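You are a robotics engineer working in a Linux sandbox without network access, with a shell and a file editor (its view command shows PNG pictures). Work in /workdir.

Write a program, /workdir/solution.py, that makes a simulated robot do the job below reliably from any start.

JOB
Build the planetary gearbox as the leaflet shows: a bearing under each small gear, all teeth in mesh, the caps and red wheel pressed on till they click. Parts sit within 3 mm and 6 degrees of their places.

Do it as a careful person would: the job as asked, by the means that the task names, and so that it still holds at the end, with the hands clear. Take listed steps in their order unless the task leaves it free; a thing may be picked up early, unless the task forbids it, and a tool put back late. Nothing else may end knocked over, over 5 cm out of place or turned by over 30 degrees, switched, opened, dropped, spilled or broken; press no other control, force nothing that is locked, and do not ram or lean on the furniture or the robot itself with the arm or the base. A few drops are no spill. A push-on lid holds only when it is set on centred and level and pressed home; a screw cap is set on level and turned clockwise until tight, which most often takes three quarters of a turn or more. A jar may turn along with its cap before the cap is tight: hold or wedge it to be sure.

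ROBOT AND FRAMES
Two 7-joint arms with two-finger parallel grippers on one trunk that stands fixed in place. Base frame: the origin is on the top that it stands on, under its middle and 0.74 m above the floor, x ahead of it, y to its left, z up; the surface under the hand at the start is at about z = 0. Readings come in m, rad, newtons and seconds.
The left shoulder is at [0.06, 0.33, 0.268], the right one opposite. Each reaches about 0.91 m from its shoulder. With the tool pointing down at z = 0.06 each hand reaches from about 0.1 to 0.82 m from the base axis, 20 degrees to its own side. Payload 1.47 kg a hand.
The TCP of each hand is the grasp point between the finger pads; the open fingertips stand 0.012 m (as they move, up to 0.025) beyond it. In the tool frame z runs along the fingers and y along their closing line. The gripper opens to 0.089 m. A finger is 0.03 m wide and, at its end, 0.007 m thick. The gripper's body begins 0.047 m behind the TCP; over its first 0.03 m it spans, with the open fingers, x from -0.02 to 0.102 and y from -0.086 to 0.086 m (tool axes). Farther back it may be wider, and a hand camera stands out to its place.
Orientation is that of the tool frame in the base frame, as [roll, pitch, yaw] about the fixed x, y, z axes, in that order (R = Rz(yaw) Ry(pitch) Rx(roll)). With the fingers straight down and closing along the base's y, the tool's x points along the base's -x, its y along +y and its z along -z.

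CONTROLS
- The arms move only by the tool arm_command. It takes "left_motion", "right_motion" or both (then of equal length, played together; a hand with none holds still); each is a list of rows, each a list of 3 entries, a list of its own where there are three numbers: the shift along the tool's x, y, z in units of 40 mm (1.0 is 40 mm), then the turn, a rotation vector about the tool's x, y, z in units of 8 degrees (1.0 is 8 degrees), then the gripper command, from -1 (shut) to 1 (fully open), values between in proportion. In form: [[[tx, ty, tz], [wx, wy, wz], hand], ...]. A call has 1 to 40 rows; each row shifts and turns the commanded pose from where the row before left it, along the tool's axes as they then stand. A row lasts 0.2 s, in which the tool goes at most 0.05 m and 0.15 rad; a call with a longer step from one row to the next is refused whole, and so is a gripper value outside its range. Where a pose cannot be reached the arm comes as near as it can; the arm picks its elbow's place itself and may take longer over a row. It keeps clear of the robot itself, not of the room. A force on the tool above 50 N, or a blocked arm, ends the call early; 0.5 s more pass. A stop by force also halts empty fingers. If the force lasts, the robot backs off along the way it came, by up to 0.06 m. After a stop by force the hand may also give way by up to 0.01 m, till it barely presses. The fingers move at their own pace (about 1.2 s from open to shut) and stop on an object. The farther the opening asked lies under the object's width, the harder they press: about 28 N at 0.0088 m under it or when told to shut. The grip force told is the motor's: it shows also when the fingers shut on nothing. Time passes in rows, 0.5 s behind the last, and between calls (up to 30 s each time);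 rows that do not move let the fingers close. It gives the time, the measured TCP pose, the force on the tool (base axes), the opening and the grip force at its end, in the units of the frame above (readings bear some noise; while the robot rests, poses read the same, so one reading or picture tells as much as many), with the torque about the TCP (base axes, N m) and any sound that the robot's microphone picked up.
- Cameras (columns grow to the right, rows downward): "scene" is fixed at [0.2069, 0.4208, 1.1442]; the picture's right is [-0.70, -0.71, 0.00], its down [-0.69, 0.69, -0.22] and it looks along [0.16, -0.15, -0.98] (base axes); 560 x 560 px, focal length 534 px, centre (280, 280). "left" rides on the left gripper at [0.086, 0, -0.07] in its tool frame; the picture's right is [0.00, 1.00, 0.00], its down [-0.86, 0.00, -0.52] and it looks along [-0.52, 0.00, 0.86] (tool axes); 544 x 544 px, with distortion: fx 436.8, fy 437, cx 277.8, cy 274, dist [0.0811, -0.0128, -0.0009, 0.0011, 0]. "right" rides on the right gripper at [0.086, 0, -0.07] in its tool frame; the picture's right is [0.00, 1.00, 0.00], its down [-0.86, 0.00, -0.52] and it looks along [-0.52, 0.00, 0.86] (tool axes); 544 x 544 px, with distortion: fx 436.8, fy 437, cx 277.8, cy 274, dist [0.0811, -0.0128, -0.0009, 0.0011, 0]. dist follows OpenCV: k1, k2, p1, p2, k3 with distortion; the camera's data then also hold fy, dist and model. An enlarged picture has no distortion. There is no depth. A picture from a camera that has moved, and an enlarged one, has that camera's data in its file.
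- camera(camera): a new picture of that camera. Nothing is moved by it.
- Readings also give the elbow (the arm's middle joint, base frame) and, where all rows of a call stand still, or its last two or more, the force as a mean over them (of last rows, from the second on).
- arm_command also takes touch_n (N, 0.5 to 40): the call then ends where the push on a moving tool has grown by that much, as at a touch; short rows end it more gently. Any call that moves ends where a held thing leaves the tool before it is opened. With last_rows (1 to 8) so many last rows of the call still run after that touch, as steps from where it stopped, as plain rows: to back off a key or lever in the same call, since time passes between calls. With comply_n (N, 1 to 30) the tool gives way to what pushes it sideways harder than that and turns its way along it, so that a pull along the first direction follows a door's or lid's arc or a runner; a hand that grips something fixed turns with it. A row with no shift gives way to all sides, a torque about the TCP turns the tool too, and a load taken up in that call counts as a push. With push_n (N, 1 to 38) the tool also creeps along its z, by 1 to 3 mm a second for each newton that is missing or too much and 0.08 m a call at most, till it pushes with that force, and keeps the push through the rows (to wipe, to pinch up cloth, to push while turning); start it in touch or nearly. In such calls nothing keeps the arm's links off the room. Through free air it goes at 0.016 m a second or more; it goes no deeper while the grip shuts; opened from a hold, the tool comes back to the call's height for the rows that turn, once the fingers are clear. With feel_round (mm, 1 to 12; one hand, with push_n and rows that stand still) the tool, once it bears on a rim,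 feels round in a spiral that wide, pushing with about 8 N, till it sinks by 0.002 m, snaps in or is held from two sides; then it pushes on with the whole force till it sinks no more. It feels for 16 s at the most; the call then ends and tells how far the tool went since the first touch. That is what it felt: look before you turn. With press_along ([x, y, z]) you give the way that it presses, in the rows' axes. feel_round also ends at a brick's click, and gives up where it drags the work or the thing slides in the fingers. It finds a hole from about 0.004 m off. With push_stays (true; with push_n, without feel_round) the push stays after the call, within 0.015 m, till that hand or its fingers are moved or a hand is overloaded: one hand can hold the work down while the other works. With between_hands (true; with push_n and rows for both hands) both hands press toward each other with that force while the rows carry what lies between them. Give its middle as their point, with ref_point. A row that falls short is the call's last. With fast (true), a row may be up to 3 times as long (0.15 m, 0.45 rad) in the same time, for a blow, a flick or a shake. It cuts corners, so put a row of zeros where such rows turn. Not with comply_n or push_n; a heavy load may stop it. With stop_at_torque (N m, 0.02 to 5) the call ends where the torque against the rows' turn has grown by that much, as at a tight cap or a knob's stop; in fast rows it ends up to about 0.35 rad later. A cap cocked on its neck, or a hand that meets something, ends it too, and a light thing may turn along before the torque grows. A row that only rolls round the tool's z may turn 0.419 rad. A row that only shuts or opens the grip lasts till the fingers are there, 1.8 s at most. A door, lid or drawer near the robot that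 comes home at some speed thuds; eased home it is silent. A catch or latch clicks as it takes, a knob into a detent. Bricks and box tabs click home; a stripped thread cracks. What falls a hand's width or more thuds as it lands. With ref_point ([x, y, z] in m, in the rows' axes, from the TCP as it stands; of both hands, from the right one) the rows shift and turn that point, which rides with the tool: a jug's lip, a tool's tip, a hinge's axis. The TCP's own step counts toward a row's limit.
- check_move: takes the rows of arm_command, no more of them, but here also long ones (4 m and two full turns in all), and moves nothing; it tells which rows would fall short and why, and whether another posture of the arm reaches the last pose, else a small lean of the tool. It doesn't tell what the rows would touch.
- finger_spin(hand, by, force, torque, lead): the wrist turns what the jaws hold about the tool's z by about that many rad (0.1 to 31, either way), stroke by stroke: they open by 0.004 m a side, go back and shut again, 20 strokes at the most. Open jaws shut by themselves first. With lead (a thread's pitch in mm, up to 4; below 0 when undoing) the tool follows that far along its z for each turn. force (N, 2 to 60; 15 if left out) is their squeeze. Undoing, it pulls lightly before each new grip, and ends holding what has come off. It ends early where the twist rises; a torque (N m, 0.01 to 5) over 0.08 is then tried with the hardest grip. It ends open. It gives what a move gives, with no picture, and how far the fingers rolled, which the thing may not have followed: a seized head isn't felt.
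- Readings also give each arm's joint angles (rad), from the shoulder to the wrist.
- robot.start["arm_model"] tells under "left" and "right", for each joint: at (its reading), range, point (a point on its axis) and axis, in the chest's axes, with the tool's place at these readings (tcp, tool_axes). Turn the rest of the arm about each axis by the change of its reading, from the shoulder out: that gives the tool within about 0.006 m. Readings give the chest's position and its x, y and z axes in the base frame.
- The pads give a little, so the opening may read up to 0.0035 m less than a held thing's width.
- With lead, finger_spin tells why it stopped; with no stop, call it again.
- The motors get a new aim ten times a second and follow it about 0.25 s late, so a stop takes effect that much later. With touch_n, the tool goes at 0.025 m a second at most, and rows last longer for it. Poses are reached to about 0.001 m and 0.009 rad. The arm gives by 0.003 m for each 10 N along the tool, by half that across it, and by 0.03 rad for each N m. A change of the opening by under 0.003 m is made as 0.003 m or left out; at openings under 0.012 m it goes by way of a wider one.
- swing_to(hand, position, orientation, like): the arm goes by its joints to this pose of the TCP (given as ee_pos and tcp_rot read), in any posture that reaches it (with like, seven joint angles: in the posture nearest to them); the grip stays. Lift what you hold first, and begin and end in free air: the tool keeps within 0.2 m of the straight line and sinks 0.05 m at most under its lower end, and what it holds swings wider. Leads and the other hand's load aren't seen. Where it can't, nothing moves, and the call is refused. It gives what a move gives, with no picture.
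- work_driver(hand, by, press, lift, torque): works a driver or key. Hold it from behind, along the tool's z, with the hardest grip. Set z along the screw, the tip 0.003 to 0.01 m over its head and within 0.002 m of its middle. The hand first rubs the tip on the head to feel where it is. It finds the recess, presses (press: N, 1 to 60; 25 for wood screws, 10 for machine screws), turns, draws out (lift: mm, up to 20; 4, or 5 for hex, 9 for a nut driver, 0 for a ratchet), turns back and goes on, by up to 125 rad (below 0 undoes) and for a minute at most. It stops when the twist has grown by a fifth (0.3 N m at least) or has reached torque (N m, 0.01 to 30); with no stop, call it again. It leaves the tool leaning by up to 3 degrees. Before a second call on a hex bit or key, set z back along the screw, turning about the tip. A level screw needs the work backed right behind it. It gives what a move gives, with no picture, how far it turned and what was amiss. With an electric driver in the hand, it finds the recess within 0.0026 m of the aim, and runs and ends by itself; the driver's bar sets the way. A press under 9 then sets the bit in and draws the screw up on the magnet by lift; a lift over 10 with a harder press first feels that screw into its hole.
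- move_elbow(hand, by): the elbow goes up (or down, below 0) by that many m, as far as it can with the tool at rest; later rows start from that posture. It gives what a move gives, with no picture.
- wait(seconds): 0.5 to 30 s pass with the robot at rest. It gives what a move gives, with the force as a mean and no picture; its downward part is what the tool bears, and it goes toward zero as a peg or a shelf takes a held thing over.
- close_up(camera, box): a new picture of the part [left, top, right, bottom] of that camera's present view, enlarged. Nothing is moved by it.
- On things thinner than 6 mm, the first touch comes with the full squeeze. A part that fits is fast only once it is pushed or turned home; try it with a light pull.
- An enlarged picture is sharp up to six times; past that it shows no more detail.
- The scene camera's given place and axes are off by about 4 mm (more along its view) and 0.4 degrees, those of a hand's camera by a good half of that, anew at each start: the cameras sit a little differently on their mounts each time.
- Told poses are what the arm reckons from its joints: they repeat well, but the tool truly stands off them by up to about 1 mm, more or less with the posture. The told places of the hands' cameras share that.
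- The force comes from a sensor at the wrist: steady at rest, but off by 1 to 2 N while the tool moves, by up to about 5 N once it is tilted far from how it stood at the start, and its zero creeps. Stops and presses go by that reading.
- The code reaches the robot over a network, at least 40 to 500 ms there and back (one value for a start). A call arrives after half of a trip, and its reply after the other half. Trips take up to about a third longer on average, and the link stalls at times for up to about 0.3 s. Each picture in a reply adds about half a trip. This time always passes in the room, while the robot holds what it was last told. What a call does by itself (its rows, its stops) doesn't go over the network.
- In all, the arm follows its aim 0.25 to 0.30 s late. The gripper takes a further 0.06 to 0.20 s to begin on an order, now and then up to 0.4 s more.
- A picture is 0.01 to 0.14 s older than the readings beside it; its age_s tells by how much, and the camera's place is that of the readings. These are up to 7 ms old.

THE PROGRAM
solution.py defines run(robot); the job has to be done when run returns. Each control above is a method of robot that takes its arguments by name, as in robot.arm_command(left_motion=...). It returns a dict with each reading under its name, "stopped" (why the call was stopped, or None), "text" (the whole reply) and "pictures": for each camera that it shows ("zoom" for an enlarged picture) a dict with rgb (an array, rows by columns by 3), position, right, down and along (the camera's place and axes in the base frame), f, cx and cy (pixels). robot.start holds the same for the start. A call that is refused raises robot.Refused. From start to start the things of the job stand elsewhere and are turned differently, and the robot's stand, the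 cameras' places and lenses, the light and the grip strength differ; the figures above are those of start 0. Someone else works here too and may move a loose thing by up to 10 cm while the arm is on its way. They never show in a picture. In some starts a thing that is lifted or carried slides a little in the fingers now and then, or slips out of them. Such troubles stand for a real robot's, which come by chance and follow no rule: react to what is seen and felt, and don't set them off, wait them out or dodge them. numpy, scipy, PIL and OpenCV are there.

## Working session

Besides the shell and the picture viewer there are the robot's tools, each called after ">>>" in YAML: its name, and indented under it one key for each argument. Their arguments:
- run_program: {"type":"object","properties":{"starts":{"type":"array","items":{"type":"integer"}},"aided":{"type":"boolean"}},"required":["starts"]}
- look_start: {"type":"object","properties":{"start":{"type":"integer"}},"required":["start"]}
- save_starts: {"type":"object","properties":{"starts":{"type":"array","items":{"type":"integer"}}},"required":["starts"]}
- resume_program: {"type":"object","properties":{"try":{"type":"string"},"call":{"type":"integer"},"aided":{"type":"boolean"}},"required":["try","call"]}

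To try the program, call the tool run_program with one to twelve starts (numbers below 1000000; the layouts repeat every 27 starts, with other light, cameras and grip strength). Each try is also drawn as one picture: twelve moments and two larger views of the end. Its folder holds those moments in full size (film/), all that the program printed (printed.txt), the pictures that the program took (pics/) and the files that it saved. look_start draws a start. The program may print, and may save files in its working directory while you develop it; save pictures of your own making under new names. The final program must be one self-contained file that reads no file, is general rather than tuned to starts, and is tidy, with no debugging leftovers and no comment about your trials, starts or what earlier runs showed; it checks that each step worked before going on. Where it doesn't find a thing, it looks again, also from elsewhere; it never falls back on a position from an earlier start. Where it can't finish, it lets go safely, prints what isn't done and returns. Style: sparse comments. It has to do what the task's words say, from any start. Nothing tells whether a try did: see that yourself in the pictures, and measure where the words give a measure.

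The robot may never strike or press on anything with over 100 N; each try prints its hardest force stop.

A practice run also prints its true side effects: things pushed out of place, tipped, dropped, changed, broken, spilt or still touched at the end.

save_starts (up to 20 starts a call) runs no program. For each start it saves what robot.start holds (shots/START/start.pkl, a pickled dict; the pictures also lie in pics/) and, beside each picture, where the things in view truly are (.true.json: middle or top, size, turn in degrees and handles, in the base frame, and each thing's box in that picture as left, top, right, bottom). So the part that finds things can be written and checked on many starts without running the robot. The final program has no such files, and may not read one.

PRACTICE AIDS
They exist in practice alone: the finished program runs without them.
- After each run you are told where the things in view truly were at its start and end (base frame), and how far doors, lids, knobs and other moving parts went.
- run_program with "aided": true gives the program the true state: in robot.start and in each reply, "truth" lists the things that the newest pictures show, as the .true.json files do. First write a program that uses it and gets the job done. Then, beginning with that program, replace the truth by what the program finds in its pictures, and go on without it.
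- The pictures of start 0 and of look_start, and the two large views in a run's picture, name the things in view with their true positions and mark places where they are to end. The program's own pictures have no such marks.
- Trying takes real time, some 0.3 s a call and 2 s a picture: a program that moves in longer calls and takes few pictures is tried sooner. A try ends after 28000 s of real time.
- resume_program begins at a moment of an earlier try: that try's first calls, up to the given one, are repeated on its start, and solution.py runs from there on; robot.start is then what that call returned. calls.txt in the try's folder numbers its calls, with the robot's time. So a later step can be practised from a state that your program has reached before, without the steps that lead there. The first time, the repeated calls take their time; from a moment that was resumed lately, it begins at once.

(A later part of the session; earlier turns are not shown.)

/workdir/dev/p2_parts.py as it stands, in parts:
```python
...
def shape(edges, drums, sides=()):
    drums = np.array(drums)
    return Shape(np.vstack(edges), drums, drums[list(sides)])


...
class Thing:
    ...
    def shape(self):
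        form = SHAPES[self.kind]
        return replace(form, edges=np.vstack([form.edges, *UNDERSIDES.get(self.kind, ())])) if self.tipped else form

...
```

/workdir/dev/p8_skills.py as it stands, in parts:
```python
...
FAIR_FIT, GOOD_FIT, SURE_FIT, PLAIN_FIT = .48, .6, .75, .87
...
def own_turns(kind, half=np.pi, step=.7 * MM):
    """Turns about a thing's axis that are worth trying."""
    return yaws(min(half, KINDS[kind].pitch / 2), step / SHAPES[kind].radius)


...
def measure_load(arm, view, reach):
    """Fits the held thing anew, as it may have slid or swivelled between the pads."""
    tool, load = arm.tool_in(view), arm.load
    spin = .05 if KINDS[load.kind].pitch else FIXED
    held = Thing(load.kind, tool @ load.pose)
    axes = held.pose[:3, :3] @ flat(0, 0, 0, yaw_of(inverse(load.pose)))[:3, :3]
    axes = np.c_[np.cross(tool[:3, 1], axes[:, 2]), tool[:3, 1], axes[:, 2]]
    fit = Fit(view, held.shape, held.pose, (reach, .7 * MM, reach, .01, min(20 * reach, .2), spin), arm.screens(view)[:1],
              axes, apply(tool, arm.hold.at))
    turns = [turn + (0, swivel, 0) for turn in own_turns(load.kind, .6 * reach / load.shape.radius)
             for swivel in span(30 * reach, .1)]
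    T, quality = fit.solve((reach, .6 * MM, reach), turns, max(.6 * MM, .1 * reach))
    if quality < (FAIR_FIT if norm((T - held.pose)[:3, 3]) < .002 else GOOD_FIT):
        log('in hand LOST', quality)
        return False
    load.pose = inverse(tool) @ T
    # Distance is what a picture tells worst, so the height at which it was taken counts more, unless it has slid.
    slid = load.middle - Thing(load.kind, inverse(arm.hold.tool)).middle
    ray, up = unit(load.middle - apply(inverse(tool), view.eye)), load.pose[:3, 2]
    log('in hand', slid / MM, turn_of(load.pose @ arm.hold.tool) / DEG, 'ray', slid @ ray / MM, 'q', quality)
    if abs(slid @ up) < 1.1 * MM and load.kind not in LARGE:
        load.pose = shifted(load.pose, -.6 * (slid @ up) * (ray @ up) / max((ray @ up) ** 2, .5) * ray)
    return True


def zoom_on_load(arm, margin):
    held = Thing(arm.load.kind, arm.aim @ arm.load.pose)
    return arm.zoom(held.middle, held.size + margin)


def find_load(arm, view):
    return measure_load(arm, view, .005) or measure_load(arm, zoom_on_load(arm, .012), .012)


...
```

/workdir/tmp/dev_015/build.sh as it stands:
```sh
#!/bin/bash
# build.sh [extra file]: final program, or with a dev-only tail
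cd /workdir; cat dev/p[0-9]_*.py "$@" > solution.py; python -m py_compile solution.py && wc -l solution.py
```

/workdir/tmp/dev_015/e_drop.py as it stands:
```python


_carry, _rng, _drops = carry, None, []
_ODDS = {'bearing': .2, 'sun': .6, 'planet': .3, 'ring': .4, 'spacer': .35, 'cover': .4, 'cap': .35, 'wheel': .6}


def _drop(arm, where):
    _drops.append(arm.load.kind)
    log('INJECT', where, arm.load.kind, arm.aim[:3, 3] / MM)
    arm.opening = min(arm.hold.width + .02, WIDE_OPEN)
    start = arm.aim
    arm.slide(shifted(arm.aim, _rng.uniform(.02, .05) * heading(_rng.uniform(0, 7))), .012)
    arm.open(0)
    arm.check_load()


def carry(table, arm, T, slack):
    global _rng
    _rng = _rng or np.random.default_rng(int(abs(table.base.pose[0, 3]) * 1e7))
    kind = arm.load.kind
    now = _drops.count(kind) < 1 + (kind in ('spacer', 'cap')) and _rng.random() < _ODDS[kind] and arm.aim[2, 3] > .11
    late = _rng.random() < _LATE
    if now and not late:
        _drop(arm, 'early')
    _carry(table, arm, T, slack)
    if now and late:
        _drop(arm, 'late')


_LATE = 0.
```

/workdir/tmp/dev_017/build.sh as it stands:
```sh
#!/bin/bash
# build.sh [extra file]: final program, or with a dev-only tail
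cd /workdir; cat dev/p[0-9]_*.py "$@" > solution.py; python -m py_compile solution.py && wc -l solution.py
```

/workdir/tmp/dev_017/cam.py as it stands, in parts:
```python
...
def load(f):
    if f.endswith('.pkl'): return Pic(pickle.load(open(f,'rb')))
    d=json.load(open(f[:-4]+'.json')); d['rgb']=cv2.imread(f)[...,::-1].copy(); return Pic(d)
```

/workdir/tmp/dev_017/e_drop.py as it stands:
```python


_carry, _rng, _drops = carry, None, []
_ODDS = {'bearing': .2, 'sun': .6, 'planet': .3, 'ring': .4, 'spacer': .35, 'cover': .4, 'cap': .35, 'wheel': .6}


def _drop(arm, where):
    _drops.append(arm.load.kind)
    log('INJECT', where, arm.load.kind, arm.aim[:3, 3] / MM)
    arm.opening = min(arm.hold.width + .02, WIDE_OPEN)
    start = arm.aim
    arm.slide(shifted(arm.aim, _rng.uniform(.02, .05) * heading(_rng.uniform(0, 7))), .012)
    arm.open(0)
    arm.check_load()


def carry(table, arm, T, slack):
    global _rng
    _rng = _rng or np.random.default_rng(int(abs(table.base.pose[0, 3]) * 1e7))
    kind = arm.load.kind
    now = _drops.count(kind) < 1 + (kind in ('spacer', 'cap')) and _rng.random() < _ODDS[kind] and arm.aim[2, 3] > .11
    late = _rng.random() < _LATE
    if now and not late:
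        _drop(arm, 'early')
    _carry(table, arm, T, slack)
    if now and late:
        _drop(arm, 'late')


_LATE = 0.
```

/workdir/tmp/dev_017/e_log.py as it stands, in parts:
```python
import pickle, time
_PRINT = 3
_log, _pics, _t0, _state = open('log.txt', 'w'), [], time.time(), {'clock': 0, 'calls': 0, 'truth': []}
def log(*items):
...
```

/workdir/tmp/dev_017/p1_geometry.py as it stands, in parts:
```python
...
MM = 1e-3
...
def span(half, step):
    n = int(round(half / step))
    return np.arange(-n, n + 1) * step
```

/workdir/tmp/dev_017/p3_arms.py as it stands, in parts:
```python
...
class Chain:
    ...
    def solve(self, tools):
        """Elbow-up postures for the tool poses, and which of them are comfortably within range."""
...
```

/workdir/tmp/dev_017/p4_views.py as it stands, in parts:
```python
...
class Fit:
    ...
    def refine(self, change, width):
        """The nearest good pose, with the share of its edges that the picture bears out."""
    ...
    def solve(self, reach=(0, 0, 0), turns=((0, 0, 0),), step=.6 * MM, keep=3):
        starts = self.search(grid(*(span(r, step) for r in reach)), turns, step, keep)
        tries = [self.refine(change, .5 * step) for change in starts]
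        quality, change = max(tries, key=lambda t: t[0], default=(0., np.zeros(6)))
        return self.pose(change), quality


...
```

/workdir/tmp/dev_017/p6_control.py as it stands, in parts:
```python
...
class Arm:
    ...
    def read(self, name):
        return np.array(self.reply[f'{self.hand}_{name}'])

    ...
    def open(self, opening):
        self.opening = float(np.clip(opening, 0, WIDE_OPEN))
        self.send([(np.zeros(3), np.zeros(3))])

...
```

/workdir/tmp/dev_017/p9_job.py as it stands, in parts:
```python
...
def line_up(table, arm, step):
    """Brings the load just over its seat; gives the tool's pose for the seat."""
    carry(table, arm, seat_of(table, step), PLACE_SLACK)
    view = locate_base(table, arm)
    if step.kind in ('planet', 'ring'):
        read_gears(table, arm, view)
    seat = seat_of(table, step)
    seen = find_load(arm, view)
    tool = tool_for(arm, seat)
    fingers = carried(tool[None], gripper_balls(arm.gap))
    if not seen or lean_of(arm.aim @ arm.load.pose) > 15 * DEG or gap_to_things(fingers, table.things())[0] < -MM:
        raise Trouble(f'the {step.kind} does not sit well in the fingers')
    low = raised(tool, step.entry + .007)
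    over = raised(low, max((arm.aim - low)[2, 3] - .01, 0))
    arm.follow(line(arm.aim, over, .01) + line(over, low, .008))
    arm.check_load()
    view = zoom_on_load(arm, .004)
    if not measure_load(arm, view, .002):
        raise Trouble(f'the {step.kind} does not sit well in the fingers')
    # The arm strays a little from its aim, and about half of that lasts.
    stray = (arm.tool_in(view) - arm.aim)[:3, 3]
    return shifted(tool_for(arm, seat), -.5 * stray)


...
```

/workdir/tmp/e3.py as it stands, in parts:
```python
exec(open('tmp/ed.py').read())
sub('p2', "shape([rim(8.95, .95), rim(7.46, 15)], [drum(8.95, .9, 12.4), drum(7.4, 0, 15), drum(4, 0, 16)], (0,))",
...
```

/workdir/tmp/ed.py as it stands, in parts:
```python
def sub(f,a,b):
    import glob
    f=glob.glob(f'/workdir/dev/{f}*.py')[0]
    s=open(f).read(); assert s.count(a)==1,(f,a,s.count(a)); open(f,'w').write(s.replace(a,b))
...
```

View /workdir/tmp/a.png

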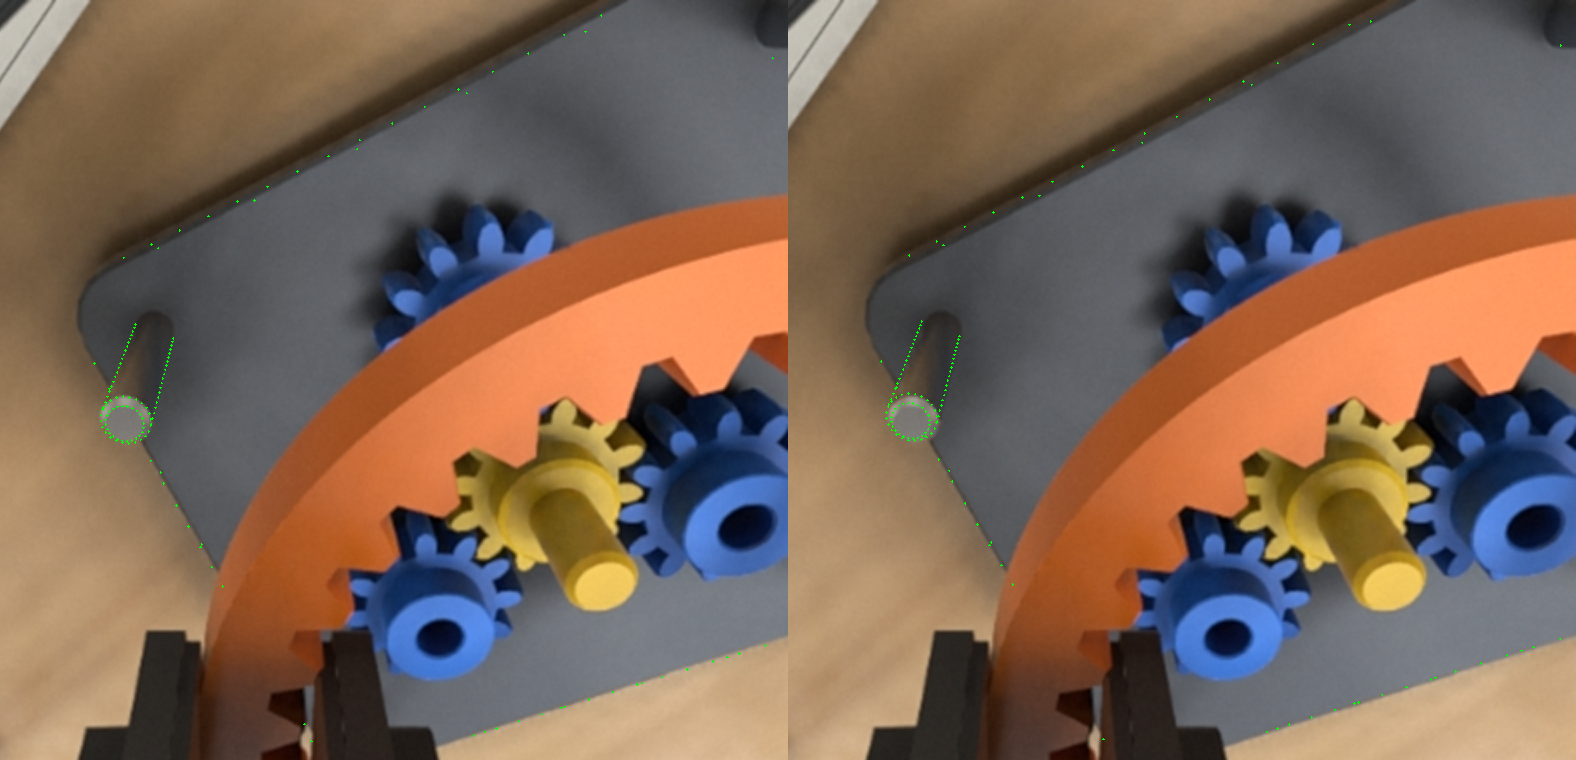

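```bash
cd /workdir; export OMP_NUM_THREADS=1 OPENBLAS_NUM_THREADS=1; cat > tmp/e4.py <<'EOF'
exec(open('tmp/ed.py').read())
sub('p4', """        tries = [self.refine(change, .5 * step) for change in starts]
        quality, change = max(tries, key=lambda t: t[0], default=(0., np.zeros(6)))""",
"""        quality, change = max((self.refine(change, .5 * step) for change in [np.zeros(6), *starts]), key=lambda t: t[0])""")
sub('p8', '''    """Fits the held thing anew, as it may have slid or swivelled between the pads."""''', '''    """Fits the held thing anew, as it may have slid or swivelled between the pads; gives how well, or 0."""''')
sub('p8', """    turns = [turn + (0, swivel, 0) for turn in own_turns(load.kind, .6 * reach / load.shape.radius)
             for swivel in span(30 * reach, .1)]
    T, quality = fit.solve((reach, .6 * MM, reach), turns, max(.6 * MM, .1 * reach))""",
"""    step = max(.6 * MM, .1 * reach)
    turns = [turn + (0, swivel, 0) for turn in own_turns(load.kind, .6 * reach / min(load.shape.radius, .04), step)
             for swivel in span(30 * reach, .1)]
    T, quality = fit.solve((reach, .6 * MM, reach), turns, step)""")
sub('p8', """        log('in hand LOST', quality)
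        return False""", """        log('in hand LOST', quality)
        return 0""")
sub('p8', """max((ray @ up) ** 2, .5) * ray)
    return True""", """max((ray @ up) ** 2, .5) * ray)
    return quality""")
sub('p8', """def find_load(arm, view):
    return measure_load(arm, view, .005) or measure_load(arm, zoom_on_load(arm, .012), .012)""",
"""def find_load(arm, view, reach=.005):
    return measure_load(arm, view, reach) > GOOD_FIT + .1 or measure_load(arm, zoom_on_load(arm, .012), .012) > 0""")
sub('p9', "    if not measure_load(arm, view, .002):", "    if not find_load(arm, view, .002):")
EOF
python tmp/e4.py; dev/build.sh dev/e_log.py; grep -h "LOST " runs/01[0-48]*/log.txt | grep -v "in hand"; grep -l "LOST " runs/01[0-48]*/log.txt; cat dev/p6_control.py
```

```text
2160 solution.py
[194 346s p64] LOST ring [475.60,479.20,104.10]
[121 246s p39] LOST sun [746.70,-59.00,114.90]
[115 243s p34] LOST bearing [435.30,210.60,120.20]
[258 456s p77] LOST ring [256.70,423.50,119.40]
[329 652s p101] LOST cap [189.50,-42.80,121.30]
[378 758s p108] LOST cap [485.00,-437.70,105.30]
[305 641s p95] LOST cap [405.50,42.70,62.80]
runs/012_start65/log.txt
runs/014_start35/log.txt
runs/014_start55/log.txt
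runs/014_start59/log.txt
runs/018_start112/log.txt
runs/018_start121/log.txt
runs/018_start122/log.txt


# ---------------------------------------------------------------- working one arm

class Arm:
    """aim and opening are what the arm was last told; load is the held thing in the tool frame, hold how it was taken."""

    def __init__(self, robot, hand):
        self.robot, self.hand, self.reply = robot, hand, robot.start
        self.chain = Chain(robot.start, hand)
        self.aim, self.opening, self.load, self.hold = self.tool, WIDE_OPEN, None, None
        self.clicks = 0
        self.mount, self.calibrated, self.seats = np.eye(4), False, []
        self.lens = self.take(robot.start['pictures'][hand])

    def read(self, name):
        return np.array(self.reply[f'{self.hand}_{name}'])

    @property
    def tool(self):
        return pose(self.read('ee_pos'), Rotation.from_euler('xyz', self.read('tcp_rot')).as_rotvec())

    @property
    def joints(self):
        return self.read('joint angles')

    @property
    def gap(self):
        return float(self.read('finger_gap'))

    @property
    def holding(self):
        return self.load is not None and self.gap > self.hold.width - .006

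    def check_load(self):
        if self.load and not self.holding:
            raise Trouble(f'the {self.load.kind} has slipped out')

    @property
    def seat(self):
        """The camera's told place in the tool frame, averaged against the noise of the readings."""
        seats = np.array(self.seats)
        return pose(seats[:, :3, 3].mean(0), Rotation.from_matrix(seats[:, :3, :3]).mean().as_rotvec())

    def tool_in(self, view):
        return view.told @ inverse(self.seat)

    def body(self, gap=None):
        """The balls of the gripper and of what it holds, in the tool frame."""
        balls = gripper_balls(self.gap if gap is None else gap)
        return balls if self.load is None else np.vstack([balls, carried(self.load.pose, shape_balls(self.load.shape))])

    def balls(self, q=None):
        """A few large balls round the whole arm, as it stands or for each of the postures."""
        if q is None:
            return self.balls(self.joints[None])[0]
        load = [(*self.load.middle, self.load.shape.radius + .005)] if self.load else []
        return np.concatenate([self.chain.balls(q), carried(self.chain.forward(q)[0], np.array(GRIPPER_HULL + load))], 1)

    def send(self, rows, **options):
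        rows = [[list(map(float, shift / .04)), list(map(float, turn / (8 * DEG))), 2 * self.opening / WIDE_OPEN - 1]
                for shift, turn in rows]
        self.reply = self.robot.arm_command(**{f'{self.hand}_motion': rows}, **options)
        self.clicks += any(sound in str(self.reply.get('heard')) for sound in ('snap', 'click'))
        return self.reply['stopped'] is None

    def follow(self, poses, **options):
        """One row to each pose; False if something stopped the arm."""
        for i in range(0, len(poses), 40):
            path = [self.aim, *poses[i:i + 40]]
            steps = [inverse(a) @ b for a, b in zip(path, path[1:])]
            done = self.send([(T[:3, 3], turn_of(T)) for T in steps], **options)
            done = done and norm(self.tool[:3, 3] - path[-1][:3, 3]) < .012
            self.aim = path[-1]
            if not done:
                self.aim = self.reached(path)
                return False
        return True

    def reached(self, path):
        """After a stop the arm's aim lies on its path, as far along as the tool got."""
        poses = np.array([T for a, b in zip(path, path[1:]) for T in line(a, b, .0004)])
        off = norm(poses[:, :3, 3] - self.tool[:3, 3]) + .05 * norm(turn_of(poses @ inverse(self.tool)))
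        return poses[off.argmin()] if off.min() < .004 else self.tool

    def slide(self, goal, step=.02, **options):
        return self.follow(line(self.aim, goal, step), **options)

    def rise(self, by, step=.015):
        return self.slide(raised(self.aim, by), step)

    def open(self, opening):
        self.opening = float(np.clip(opening, 0, WIDE_OPEN))
        self.send([(np.zeros(3), np.zeros(3))])

    def swing(self, q):
        goal = self.chain.forward(q[None])[0][0]
        self.reply = self.robot.swing_to(hand=self.hand, position=goal[:3, 3].tolist(), like=q.tolist(),
                                         orientation=Rotation.from_matrix(goal[:3, :3]).as_euler('xyz').tolist())
        done = norm(self.tool[:3, 3] - goal[:3, 3]) < .005
        self.aim = goal if done else self.tool
        return done

    def take(self, picture):
        view = View(picture, self.mount)
        self.seats.append(inverse(self.tool) @ view.told)
        return view

    def look(self):
        return self.take(self.robot.camera(camera=self.hand)['pictures'][self.hand])

    def sight(self, tool):
        """The camera as it would stand with the tool at that pose."""
        view = copy.copy(self.lens)
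        view.frame = tool @ self.seat @ self.mount
        return view

    def zoom(self, point, half):
        """An enlarged picture of what lies within half of the point."""
        view = self.sight(self.aim)
        side = int(np.clip(2.2 * half * view.scale(point), 92, view.size[0] - 1))
        corner = np.clip(view.project(point) - side / 2, 0, view.size - side).astype(int)
        reply = self.robot.close_up(camera=self.hand, box=[*corner.tolist(), *(corner + side).tolist()])
        return self.take(reply['pictures']['zoom'])

    def screens(self, view):
        """What of the hand and its load can hide things in the view."""
        tool = self.tool_in(view)
        held = [(tool @ self.load.pose, self.load.shape.drums)] if self.load else []
        return [(tool, finger_boxes(self.gap - .001))] + held


def line(start, goal, step):
    """Poses on the straight way to the goal, at most step apart."""
    shift, turn = goal[:3, 3] - start[:3, 3], turn_of(goal @ inverse(start))
    count = int(np.ceil(max(norm(shift) / step, norm(turn) / min(.12, 30 * step), 1)))
    return [shifted(turned(start, turn * s), shift * s) for s in np.arange(1, count + 1) / count]
```

```bash
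cd /workdir; sed -i 's/^_LATE = .*/_LATE = .15/' dev/e_drop.py; sed -i 's/^_PRINT = 3/_PRINT = 1/' dev/e_log.py; dev/build.sh dev/e_log.py dev/e_drop.py
```

```text
2190 solution.py
```

>>> run_program:
  starts: [128,129,130,132,133,134,136,140,143,158]
  aided: true

```text
start 128: the program ran to its end; ended at 2360 s after 1128 calls; force stops 0; side effects: none; picture: runs/019_start128/film.png
truly, at the start (base frame, m): gearbox base middle [0.38, -0.257, 0.03], turned -46.0 degrees; ball bearing middle [0.329, -0.031, 0.016], turned -51.0 degrees; ball bearing middle [0.355, -0.062, 0.016], turned -51.0 degrees; ball bearing middle [0.38, -0.093, 0.016], turned -51.0 degrees; ball bearing middle [0.406, -0.124, 0.016], turned -51.0 degrees; sun gear middle [0.078, 0.091, 0.025], turned 41.0 degrees; planet gear middle [0.101, -0.201, 0.013], turned -48.0 degrees; planet gear middle [0.193, -0.015, 0.013], turned -104.0 degrees; planet gear middle [-0.002, -0.149, 0.013], turned -108.0 degrees; ring gear middle [0.236, -0.149, 0.008], turned -145.0 degrees; spacer middle [0.781, -0.469, 0.015], turned 168.0 degrees; spacer middle [0.611, -0.478, 0.015], turned -137.0 degrees; spacer middle [0.571, -0.216, 0.015], turned -49.0 degrees; spacer middle [0.515, -0.553, 0.015], turned 119.0 degrees; cover frame middle [0.43, -0.464, 0.011], turned -37.0 degrees; locking cap middle [0.785, -0.367, 0.008], turned -42.0 degrees
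truly, at the end (base frame, m): gearbox base middle [0.38, -0.257, 0.03], turned -46.0 degrees; sun gear middle [0.38, -0.257, 0.039], turned -46.0 degrees; planet gear middle [0.346, -0.248, 0.027], turned 29.0 degrees; planet gear middle [0.405, -0.232, 0.027], turned -121.0 degrees; planet gear middle [0.389, -0.292, 0.027], turned -30.0 degrees; ring gear middle [0.38, -0.257, 0.02], turned -66.0 degrees; spacer middle [0.296, -0.256, 0.027], turned 3.0 degrees; spacer middle [0.379, -0.342, 0.027], turned 63.0 degrees; spacer middle [0.381, -0.173, 0.027], turned 11.0 degrees; spacer middle [0.465, -0.259, 0.027], turned 153.0 degrees; cover frame middle [0.381, -0.258, 0.045], turned 44.0 degrees; locking cap middle [0.295, -0.256, 0.058], turned 0.0 degrees; locking cap middle [0.327, -0.285, 0.037], turned -148.0 degrees; locking cap middle [0.381, -0.172, 0.058], turned -74.0 degrees; locking cap middle [0.465, -0.259, 0.058], turned 58.0 degrees; drive wheel middle [0.297, -0.41, 0.009], turned -71.0 degrees
Stopped, as there is no way to bring the cap to its place. Not done: cap, wheel

start 129: the program ran to its end; ended at 1329 s after 659 calls; force stops 0; side effects: none; picture: runs/019_start129/film.png
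truly, at the start (base frame, m): gearbox base middle [0.378, 0.188, 0.03], turned -135.0 degrees; ball bearing middle [0.633, 0.322, 0.016], turned -118.0 degrees; ball bearing middle [0.614, 0.287, 0.016], turned -118.0 degrees; ball bearing middle [0.596, 0.252, 0.016], turned -118.0 degrees; ball bearing middle [0.577, 0.216, 0.016], turned -118.0 degrees; sun gear middle [0.484, 0.109, 0.025], turned 77.0 degrees; planet gear middle [0.772, 0.447, 0.013], turned 122.0 degrees; planet gear middle [0.423, 0.356, 0.013], turned 117.0 degrees; planet gear middle [0.58, 0.573, 0.013], turned 54.0 degrees; ring gear middle [0.56, 0.415, 0.008], turned 54.0 degrees; spacer middle [0.41, 0.047, 0.015], turned 80.0 degrees; spacer middle [0.217, -0.105, 0.015], turned -65.0 degrees; spacer middle [0.38, -0.004, 0.015], turned -105.0 degrees; spacer middle [0.326, -0.23, 0.015], turned -90.0 degrees; cover frame middle [0.255, 0.03, 0.014], turned -141.0 degrees; locking cap middle [0.146, -0.054, 0.008], turned 46.0 degrees
truly, at the end (base frame, m): gearbox base middle [0.379, 0.187, 0.03], turned -135.0 degrees; sun gear middle [0.38, 0.187, 0.039], turned 75.0 degrees; planet gear middle [0.345, 0.178, 0.027], turned 91.0 degrees; planet gear middle [0.405, 0.162, 0.027], turned 59.0 degrees; planet gear middle [0.389, 0.222, 0.027], turned 89.0 degrees; ring gear middle [0.38, 0.187, 0.02], turned 35.0 degrees; spacer middle [0.38, 0.102, 0.027], turned 34.0 degrees; spacer middle [0.295, 0.187, 0.027], turned 55.0 degrees; spacer middle [0.464, 0.187, 0.027], turned -45.0 degrees; spacer middle [0.379, 0.272, 0.027], turned 106.0 degrees; cover frame middle [0.38, 0.187, 0.045], turned -135.0 degrees; locking cap middle [0.464, 0.187, 0.058], turned 113.0 degrees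; locking cap middle [0.379, 0.272, 0.058], turned 53.0 degrees; locking cap middle [0.379, 0.102, 0.058], turned 23.0 degrees; locking cap middle [0.294, 0.187, 0.058], turned 104.0 degrees; drive wheel middle [0.38, 0.187, 0.061], turned 11.0 degrees
The gearbox is built.

start 130: the program ran to its end; ended at 1363 s after 703 calls; force stops 0; side effects: none; picture: runs/019_start130/film.png
truly, at the start (base frame, m): gearbox base middle [0.293, 0.053, 0.03], turned 94.0 degrees; ball bearing middle [0.394, 0.35, 0.016], turned -114.0 degrees; ball bearing middle [0.378, 0.313, 0.016], turned -114.0 degrees; ball bearing middle [0.362, 0.276, 0.016], turned -114.0 degrees; ball bearing middle [0.346, 0.24, 0.016], turned -114.0 degrees; sun gear middle [0.369, 0.448, 0.025], turned -76.0 degrees; planet gear middle [0.26, 0.322, 0.013], turned -176.0 degrees; planet gear middle [0.473, 0.353, 0.013], turned 68.0 degrees; planet gear middle [0.283, 0.435, 0.013], turned 29.0 degrees; ring gear middle [0.085, 0.161, 0.008], turned 89.0 degrees; spacer middle [0.121, -0.061, 0.015], turned -65.0 degrees; spacer middle [0.422, -0.242, 0.015], turned -40.0 degrees; spacer middle [0.249, -0.268, 0.015], turned -143.0 degrees; spacer middle [0.136, -0.118, 0.015], turned 153.0 degrees; cover frame middle [0.28, -0.14, 0.014], turned -90.0 degrees; locking cap middle [0.424, -0.131, 0.008], turned -107.0 degrees
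truly, at the end (base frame, m): gearbox base middle [0.296, 0.046, 0.03], turned 95.0 degrees; sun gear middle [0.297, 0.045, 0.039], turned -146.0 degrees; planet gear middle [0.312, 0.078, 0.027], turned 111.0 degrees; planet gear middle [0.261, 0.042, 0.027], turned -130.0 degrees; planet gear middle [0.317, 0.016, 0.027], turned -71.0 degrees; ring gear middle [0.296, 0.046, 0.02], turned 165.0 degrees; spacer middle [0.352, 0.11, 0.027], turned -119.0 degrees; spacer middle [0.242, -0.019, 0.027], turned -14.0 degrees; spacer middle [0.232, 0.1, 0.027], turned 38.0 degrees; cover frame middle [0.297, 0.045, 0.045], turned 5.0 degrees; locking cap middle [0.232, 0.1, 0.058], turned -118.0 degrees; locking cap middle [0.351, 0.11, 0.058], turned -147.0 degrees; locking cap middle [0.241, -0.019, 0.058], turned -120.0 degrees; locking cap middle [0.361, -0.009, 0.058], turned 10.0 degrees; drive wheel middle [0.297, 0.045, 0.061], turned 46.0 degrees; leaflet middle [0.577, 0.038, 0.133], turned -87.0 degrees
The gearbox is built.

start 132: the program ran to its end; ended at 1557 s after 656 calls; force stops 0; side effects: none; picture: runs/019_start132/film.png
truly, at the start (base frame, m): gearbox base middle [0.388, 0.234, 0.03], turned -139.0 degrees; ball bearing middle [0.657, 0.382, 0.016], turned -116.0 degrees; ball bearing middle [0.639, 0.346, 0.016], turned -116.0 degrees; ball bearing middle [0.621, 0.31, 0.016], turned -116.0 degrees; ball bearing middle [0.604, 0.274, 0.016], turned -116.0 degrees; sun gear middle [0.417, 0.612, 0.025], turned 158.0 degrees; planet gear middle [0.513, 0.44, 0.013], turned 38.0 degrees; planet gear middle [0.667, 0.644, 0.013], turned -26.0 degrees; planet gear middle [0.623, 0.519, 0.013], turned -154.0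 degrees; ring gear middle [0.336, 0.471, 0.008], turned 83.0 degrees; spacer middle [0.263, -0.101, 0.015], turned 172.0 degrees; cover frame middle [0.27, 0.038, 0.012], turned -137.0 degrees; locking cap middle [0.133, -0.011, 0.008], turned -128.0 degrees; locking cap middle [0.18, 0.37, 0.008], turned 10.0 degrees; locking cap middle [0.198, -0.051, 0.008], turned -60.0 degrees; drive wheel middle [0.265, 0.318, 0.009], turned -25.0 degrees
truly, at the end (base frame, m): gearbox base middle [0.388, 0.234, 0.03], turned -140.0 degrees; sun gear middle [0.389, 0.235, 0.039], turned 101.0 degrees; planet gear middle [0.412, 0.207, 0.027], turned -35.0 degrees; planet gear middle [0.353, 0.228, 0.027], turned -64.0 degrees; planet gear middle [0.4, 0.268, 0.027], turned -155.0 degrees; ring gear middle [0.388, 0.234, 0.02], turned 40.0 degrees; spacer middle [0.473, 0.227, 0.027], turned 98.0 degrees; spacer middle [0.304, 0.241, 0.027], turned -72.0 degrees; spacer middle [0.395, 0.319, 0.027], turned -37.0 degrees; spacer middle [0.381, 0.15, 0.027], turned 63.0 degrees; cover frame middle [0.388, 0.235, 0.045], turned -140.0 degrees; locking cap middle [0.304, 0.241, 0.058], turned 121.0 degrees; locking cap middle [0.473, 0.227, 0.058], turned 38.0 degrees; locking cap middle [0.395, 0.319, 0.058], turned 153.0 degrees; locking cap middle [0.381, 0.15, 0.058], turned 160.0 degrees; drive wheel middle [0.389, 0.235, 0.061], turned 5.0 degrees
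The gearbox is built.

start 133: the program ran to its end; ended at 1352 s after 636 calls; force stops 0; side effects: none; picture: runs/019_start133/film.png
truly, at the start (base frame, m): gearbox base middle [0.359, 0.196, 0.03], turned -137.0 degrees; ball bearing middle [0.597, 0.195, 0.016], turned -146.0 degrees; ball bearing middle [0.564, 0.172, 0.016], turned -146.0 degrees; ball bearing middle [0.53, 0.15, 0.016], turned -146.0 degrees; ball bearing middle [0.497, 0.127, 0.016], turned -146.0 degrees; sun gear middle [0.682, 0.546, 0.025], turned -71.0 degrees; planet gear middle [0.626, 0.505, 0.013], turned 118.0 degrees; planet gear middle [0.633, 0.266, 0.013], turned -3.0 degrees; planet gear middle [0.271, 0.492, 0.013], turned -131.0 degrees; ring gear middle [0.471, 0.334, 0.008], turned -133.0 degrees; spacer middle [0.0, 0.102, 0.015], turned -139.0 degrees; spacer middle [0.254, 0.282, 0.015], turned 151.0 degrees; cover frame middle [0.197, 0.049, 0.014], turned -149.0 degrees; locking cap middle [0.216, -0.215, 0.008], turned 39.0 degrees; locking cap middle [0.448, 0.045, 0.008], turned 136.0 degrees; locking cap middle [0.322, -0.076, 0.008], turned -107.0 degrees
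truly, at the end (base frame, m): gearbox base middle [0.359, 0.196, 0.03], turned -137.0 degrees; ball bearing middle [0.37, 0.23, 0.018], turned 138.0 degrees; ball bearing middle [0.324, 0.188, 0.018], turned -148.0 degrees; ball bearing middle [0.383, 0.169, 0.018], turned -170.0 degrees; ball bearing middle [0.359, 0.196, 0.018], turned 57.0 degrees; sun gear middle [0.731, 0.686, 0.014], turned 7.0 degrees; planet gear middle [0.626, 0.505, 0.013], turned 118.0 degrees; planet gear middle [0.633, 0.266, 0.013], turned -3.0 degrees; planet gear middle [0.271, 0.492, 0.013], turned -131.0 degrees; ring gear middle [0.471, 0.334, 0.008], turned -133.0 degrees; spacer middle [0.111, -0.127, 0.015], turned 100.0 degrees; spacer middle [0.0, 0.102, 0.015], turned -139.0 degrees; spacer middle [0.254, 0.282, 0.015], turned 151.0 degrees; cover frame middle [0.197, 0.049, 0.014], turned -149.0 degrees; locking cap middle [0.216, -0.215, 0.008], turned 39.0 degrees; locking cap middle [0.448, 0.045, 0.008], turned 136.0 degrees
Stopped, as no sun is to be seen. Not done: sun, planet, planet, planet, ring, spacer, spacer, spacer, spacer, cover, cap, cap, cap, cap, wheel

start 134: the program ran to its end; ended at 1479 s after 765 calls; force stops 0; side effects: none; picture: runs/019_start134/film.png
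truly, at the start (base frame, m): gearbox base middle [0.304, 0.203, 0.03], turned -128.0 degrees; ball bearing middle [0.576, 0.323, 0.016], turned -126.0 degrees; ball bearing middle [0.552, 0.291, 0.016], turned -126.0 degrees; ball bearing middle [0.529, 0.258, 0.016], turned -126.0 degrees; ball bearing middle [0.506, 0.226, 0.016], turned -126.0 degrees; sun gear middle [0.504, 0.616, 0.025], turned -155.0 degrees; planet gear middle [0.276, 0.486, 0.013], turned 95.0 degrees; planet gear middle [0.643, 0.28, 0.013], turned -127.0 degrees; planet gear middle [0.65, 0.379, 0.013], turned -158.0 degrees; ring gear middle [0.393, 0.357, 0.008], turned -130.0 degrees; spacer middle [0.112, 0.211, 0.015], turned -124.0 degrees; spacer middle [0.255, -0.072, 0.015], turned -76.0 degrees; spacer middle [0.394, 0.126, 0.015], turned -115.0 degrees; cover frame middle [0.17, 0.057, 0.014], turned -135.0 degrees; locking cap middle [0.182, 0.301, 0.008], turned -103.0 degrees; locking cap middle [0.167, -0.097, 0.008], turned 158.0 degrees
truly, at the end (base frame, m): gearbox base middle [0.306, 0.202, 0.03], turned -128.0 degrees; sun gear middle [0.307, 0.202, 0.039], turned 111.0 degrees; planet gear middle [0.335, 0.179, 0.027], turned 6.0 degrees; planet gear middle [0.273, 0.188, 0.027], turned -83.0 degrees; planet gear middle [0.312, 0.237, 0.027], turned 96.0 degrees; ring gear middle [0.307, 0.201, 0.02], turned -139.0 degrees; spacer middle [0.222, 0.192, 0.027], turned 63.0 degrees; spacer middle [0.297, 0.286, 0.027], turned -164.0 degrees; spacer middle [0.391, 0.212, 0.027], turned 112.0 degrees; spacer middle [0.316, 0.118, 0.027], turned 177.0 degrees; cover frame middle [0.307, 0.202, 0.045], turned 142.0 degrees; locking cap middle [0.222, 0.192,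 0.058], turned 14.0 degrees; locking cap middle [0.297, 0.286, 0.058], turned -34.0 degrees; locking cap middle [0.391, 0.212, 0.058], turned -29.0 degrees; locking cap middle [0.316, 0.118, 0.058], turned -162.0 degrees; drive wheel middle [0.306, 0.201, 0.073], turned 85.0 degrees
Stopped, as there is no place to set the wheel down. Not done: wheel

start 136: the program ran to its end; ended at 1539 s after 581 calls; force stops 0; side effects: none; picture: runs/019_start136/film.png
truly, at the start (base frame, m): gearbox base middle [0.258, 0.246, 0.03], turned -83.0 degrees; ball bearing middle [0.467, 0.418, 0.016], turned -101.0 degrees; ball bearing middle [0.459, 0.378, 0.016], turned -101.0 degrees; ball bearing middle [0.452, 0.339, 0.016], turned -101.0 degrees; ball bearing middle [0.444, 0.3, 0.016], turned -101.0 degrees; sun gear middle [0.359, 0.39, 0.025], turned 102.0 degrees; planet gear middle [0.396, 0.578, 0.013], turned 18.0 degrees; planet gear middle [0.157, 0.563, 0.013], turned -92.0 degrees; planet gear middle [0.105, 0.649, 0.013], turned -141.0 degrees; ring gear middle [0.2, 0.435, 0.008], turned -108.0 degrees; spacer middle [0.376, 0.193, 0.015], turned 125.0 degrees; spacer middle [0.094, -0.01, 0.015], turned 64.0 degrees; spacer middle [0.398, 0.064, 0.015], turned 74.0 degrees; spacer middle [0.366, 0.115, 0.015], turned 13.0 degrees; cover frame middle [0.224, 0.052, 0.014], turned -79.0 degrees; locking cap middle [0.358, -0.089, 0.008], turned -65.0 degrees
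truly, at the end (base frame, m): 
Stopped, as the planet lies otherwise than it seemed. Not done: planet, ring, spacer, spacer, spacer, spacer, cover, cap, cap, cap, cap, wheel

start 140: the program ran to its end; ended at 2223 s after 1179 calls; force stops 0; side effects: none; picture: runs/019_start140/film.png
truly, at the start (base frame, m): gearbox base middle [0.159, 0.106, 0.03], turned -98.0 degrees; ball bearing middle [0.38, 0.263, 0.016], turned -76.0 degrees; ball bearing middle [0.39, 0.224, 0.016], turned -76.0 degrees; ball bearing middle [0.4, 0.186, 0.016], turned -76.0 degrees; ball bearing middle [0.41, 0.147, 0.016], turned -76.0 degrees; planet gear middle [0.394, 0.524, 0.013], turned -148.0 degrees; planet gear middle [0.225, 0.427, 0.013], turned -8.0 degrees; planet gear middle [0.371, 0.361, 0.013], turned -56.0 degrees; ring gear middle [0.249, 0.286, 0.008], turned -168.0 degrees; spacer middle [0.36, -0.318, 0.015], turned 72.0 degrees; spacer middle [0.338, -0.237, 0.015], turned 102.0 degrees; spacer middle [0.373, -0.401, 0.015], turned 17.0 degrees; spacer middle [0.496, -0.262, 0.015], turned 61.0 degrees; cover frame middle [0.146, -0.129, 0.009], turned 77.0 degrees; locking cap middle [0.178, -0.303, 0.008], turned -74.0 degrees; locking cap middle [0.497, -0.191, 0.008], turned 97.0 degrees
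truly, at the end (base frame, m): gearbox base middle [0.159, 0.107, 0.03], turned -98.0 degrees; sun gear middle [0.159, 0.107, 0.039], turned 22.0 degrees; planet gear middle [0.138, 0.078, 0.027], turned -142.0 degrees; planet gear middle [0.146, 0.14, 0.027], turned -24.0 degrees; planet gear middle [0.195, 0.102, 0.027], turned -84.0 degrees; ring gear middle [0.16, 0.107, 0.02], turned 142.0 degrees; spacer middle [0.108, 0.175, 0.027], turned 61.0 degrees; spacer middle [0.092, 0.056, 0.027], turned 170.0 degrees; spacer middle [0.227, 0.158, 0.027], turned 83.0 degrees; cover frame middle [0.16, 0.106, 0.045], turned 82.0 degrees; locking cap middle [0.227, 0.158, 0.058], turned 158.0 degrees; locking cap middle [0.21, 0.039, 0.058], turned 164.0 degrees; locking cap middle [0.091, 0.056, 0.058], turned 28.0 degrees; drive wheel middle [0.159, 0.107, 0.061], turned 18.0 degrees; cover rest middle [0.28, -0.09, 0.005], turned -90.0 degrees
The gearbox is built.

start 143: the program ran to its end; ended at 1440 s after 598 calls; force stops 0; side effects: none; picture: runs/019_start143/film.png
truly, at the start (base frame, m): gearbox base middle [0.565, 0.111, 0.03], turned 10.0 degrees; ball bearing middle [0.727, -0.144, 0.016], turned 176.0 degrees; ball bearing middle [0.687, -0.141, 0.016], turned 176.0 degrees; ball bearing middle [0.647, -0.138, 0.016], turned 176.0 degrees; ball bearing middle [0.607, -0.135, 0.016], turned 176.0 degrees; sun gear middle [0.746, -0.06, 0.025], turned 49.0 degrees; planet gear middle [0.76, 0.204, 0.013], turned 98.0 degrees; planet gear middle [0.647, 0.24, 0.013], turned 151.0 degrees; planet gear middle [0.873, -0.262, 0.013], turned -18.0 degrees; ring gear middle [0.771, 0.055, 0.008], turned 178.0 degrees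; spacer middle [0.15, -0.16, 0.015], turned 116.0 degrees; spacer middle [0.43, 0.104, 0.015], turned -71.0 degrees; spacer middle [0.393, 0.165, 0.015], turned -39.0 degrees; spacer middle [0.33, -0.097, 0.015], turned -93.0 degrees; cover frame middle [0.323, 0.008, 0.014], turned 171.0 degrees; locking cap middle [0.359, -0.133, 0.008], turned -88.0 degrees
truly, at the end (base frame, m): gearbox base middle [0.565, 0.111, 0.03], turned 10.0 degrees; ball bearing middle [0.598, 0.099, 0.018], turned -38.0 degrees; sun gear middle [0.565, 0.111, 0.039], turned 100.0 degrees; planet gear middle [0.537, 0.088, 0.027], turned 144.0 degrees; planet gear middle [0.559, 0.147, 0.027], turned 84.0 degrees; planet gear middle [0.817, -0.243, 0.013], turned -114.0 degrees; ring gear middle [0.771, 0.055, 0.008], turned 178.0 degrees; spacer middle [0.15, -0.16, 0.015], turned 116.0 degrees; spacer middle [0.43, 0.104, 0.015], turned -71.0 degrees; spacer middle [0.393, 0.165, 0.015], turned -39.0 degrees; spacer middle [0.33, -0.097, 0.015], turned -93.0 degrees; cover frame middle [0.323, 0.008, 0.014], turned 171.0 degrees; locking cap middle [0.359, -0.133, 0.008], turned -88.0 degrees; locking cap middle [0.215, 0.205, 0.008], turned -13.0 degrees; locking cap middle [0.414, -0.113, 0.008], turned -140.0 degrees; locking cap middle [0.454, -0.021, 0.008], turned 119.0 degrees
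Stopped, as there is no way to bring the planet to its place. Not done: planet, ring, spacer, spacer, spacer, spacer, cover, cap, cap, cap, cap, wheel

start 158: the program ran to its end; ended at 1214 s after 452 calls; force stops 0; side effects: none; picture: runs/019_start158/film.png
truly, at the start (base frame, m): gearbox base middle [0.382, 0.099, 0.03], turned 11.0 degrees; ball bearing middle [0.522, -0.151, 0.016], turned 141.0 degrees; ball bearing middle [0.491, -0.126, 0.016], turned 141.0 degrees; ball bearing middle [0.459, -0.101, 0.016], turned 141.0 degrees; ball bearing middle [0.428, -0.076, 0.016], turned 141.0 degrees; sun gear middle [0.598, -0.097, 0.025], turned -152.0 degrees; planet gear middle [0.596, 0.284, 0.013], turned -36.0 degrees; planet gear middle [0.739, 0.095, 0.013], turned -124.0 degrees; planet gear middle [0.707, -0.074, 0.013], turned -80.0 degrees; ring gear middle [0.561, 0.065, 0.008], turned 99.0 degrees; spacer middle [0.067, -0.137, 0.015], turned 11.0 degrees; spacer middle [0.064, 0.228, 0.015], turned -49.0 degrees; spacer middle [0.054, -0.206, 0.015], turned 103.0 degrees; spacer middle [-0.038, 0.092, 0.015], turned 38.0 degrees; cover frame middle [0.197, 0.013, 0.014], turned -177.0 degrees; locking cap middle [0.186, -0.097, 0.008], turned -149.0 degrees
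truly, at the end (base frame, m): 
Stopped, as the planet lies otherwise than it seemed. Not done: planet, ring, spacer, spacer, spacer, spacer, cover, cap, cap, cap, cap, wheel
```

```bash
cd /workdir; grep -c INJECT runs/019_start*/log.txt; grep -h "BUG" runs/019*/log.txt | head; for s in 133 134; do echo == $s; tac runs/019_start$s/log.txt | sed '/INJECT/q' | tac | cut -c1-150 | head -42; done
```

```text
runs/019_start128/log.txt:5
runs/019_start129/log.txt:8
runs/019_start130/log.txt:4
runs/019_start132/log.txt:7
runs/019_start133/log.txt:2
runs/019_start134/log.txt:7
runs/019_start136/log.txt:3
runs/019_start140/log.txt:9
runs/019_start143/log.txt:3
runs/019_start158/log.txt:1
== 133
[172 340s p54] INJECT early sun [681.01,546.17,120.00]
[174 343s p54] TROUBLE the sun has slipped out
[174 343s p54] LOST sun [702.20,506.40,119.00]
[174 343s p54] ---- sun 1
[195 387s p63] travel: the right arm finds no free way
[199 397s p63] travel: the right arm finds no free way
[199 397s p63] travel: the right arm finds no free way
[201 403s p64] travel: the right arm finds no free way
[202 408s p64] travel: the right arm finds no free way
[202 408s p64] travel: the right arm finds no free way
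[235 483s p75] travel: the right arm finds no free way
[236 491s p75] travel: the right arm finds no free way
[236 491s p75] travel: the right arm finds no free way
[236 491s p75] travel: the right arm finds no free way
[236 491s p75] travel: the right arm finds no free way
[236 491s p75] travel: the right arm finds no free way
[236 491s p75] travel: the right arm finds no free way
[236 491s p75] travel: the right arm finds no free way
[236 491s p75] travel: the right arm finds no free way
[330 708s p100] TROUBLE no sun is to be seen
[330 708s p100] ---- sun 2
[407 866s p121] travel: the right arm finds no free way
[409 874s p122] TROUBLE no sun is to be seen
[409 874s p122] ---- sun 3
[411 875s p123] travel: the right arm finds no free way
[485 1032s p143] TROUBLE no sun is to be seen
[485 1032s p143] ---- sun 4
[504 1075s p150] travel: the right arm finds no free way
[560 1186s p166] TROUBLE no sun is to be seen
[560 1186s p166] ---- sun 5
[631 1338s p185] travel: the right arm finds no free way
[636 1351s p186] TROUBLE no sun is to be seen
[636 1351s p186] TROUBLE final no sun is to be seen
[636 1351s p186] end 1855
== 134
[689 1343s p177] INJECT early wheel [-133.84,-49.51,120.00]
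[691 1346s p177] TROUBLE the wheel has slipped out
[691 1346s p177] LOST wheel [-113.00,-65.10,120.40]
[691 1346s p177] ---- wheel 9
[704 1365s p180] plan right [-124.44,-42.80,9.00] True pitch 15.00 lean 0.00
[705 1368s p180] travel: the right arm finds no free way
[705 1368s p180] travel: the right arm finds no free way
[705 1368s p180] travel: the right arm finds no free way
[705 1368s p180] TROUBLE the right arm finds no free way
[705 1368s p180] ---- wheel 10
[705 1368s p180] plan left [-124.44,-42.80,9.00] True pitch 30.00 lean 0.00
[709 1380s p182] measured wheel [-124.84,-42.10,9.40] axis -63.96 lean 0.00 n 1 q 1.03
[712 1386s p182] closed 33.70 [-0.27,-0.07,0.59] [-0.90,0.10,1.80]
[716 1393s p183] in hand [-1.05,0.20,-0.11] [-0.24,0.15,-0.15] ray 0.69 q 0.96
[718 1399s p183] set down 0.43 drop 0.00 lean 0.00
[721 1404s p183] ---- wheel 11
[721 1404s p183] plan right [61.52,148.21,9.00] False pitch 0.00 lean 0.00
[731 1421s p185] measured wheel [60.87,147.34,8.94] axis 58.28 lean 0.09 n 1 q 1.01
[734 1428s p185] closed 34.10 [-0.19,0.23,-0.46] [0.80,-0.60,1.10]
[738 1435s p186] base [0.20,0.05,0.41] [0.31,0.14,4.22] z 0.31 q 0.89
[738 1435s p186] in hand [0.02,0.03,0.14] [0.12,0.03,-0.14] ray 0.09 q 0.91
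[740 1438s p187] in hand [0.15,-0.01,0.02] [0.22,0.10,-0.02] ray -0.09 q 0.93
[741 1440s p187] lowered 11.36 [-0.04,0.62,-11.36] [-0.22,0.75,-1.10]
[741 1440s p187] TROUBLE the wheel does not go in
[742 1443s p187] ---- wheel 12
[744 1444s p188] base [-0.02,-0.02,-0.30] [-0.03,-0.09,0.65] z 0.01 q 0.84
[744 1444s p188] in hand [-0.03,0.02,0.16] [0.14,0.03,-0.11] ray 0.13 q 0.92
[746 1447s p189] in hand [0.13,-0.01,0.02] [0.20,0.09,-0.01] ray -0.07 q 0.93
[747 1449s p189] lowered 11.79 [0.23,0.59,-11.78] [-0.17,0.62,-1.20]
[747 1449s p189] TROUBLE the wheel does not go in
[748 1452s p189] ---- wheel 13
[750 1452s p190] base [0.17,-0.12,-0.08] [-0.10,0.01,-0.29] z -0.07 q 0.87
[750 1452s p190] in hand [-0.03,0.02,0.13] [0.14,0.03,-0.10] ray 0.11 q 0.91
[752 1456s p191] in hand [0.11,-0.00,-0.00] [0.20,0.09,-0.03] ray -0.08 q 0.93
[753 1458s p191] lowered 11.90 [0.81,0.67,-11.90] [-0.26,0.66,-0.90]
[753 1458s p191] TROUBLE the wheel does not go in
[754 1460s p191] ---- wheel 14
[754 1460s p191] TROUBLE there is no place to set the wheel down
[754 1460s p191] ---- wheel 15
[754 1460s p191] TROUBLE there is no place to set the wheel down
[754 1460s p191] ---- wheel 16
[754 1460s p191] TROUBLE there is no place to set the wheel down
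```

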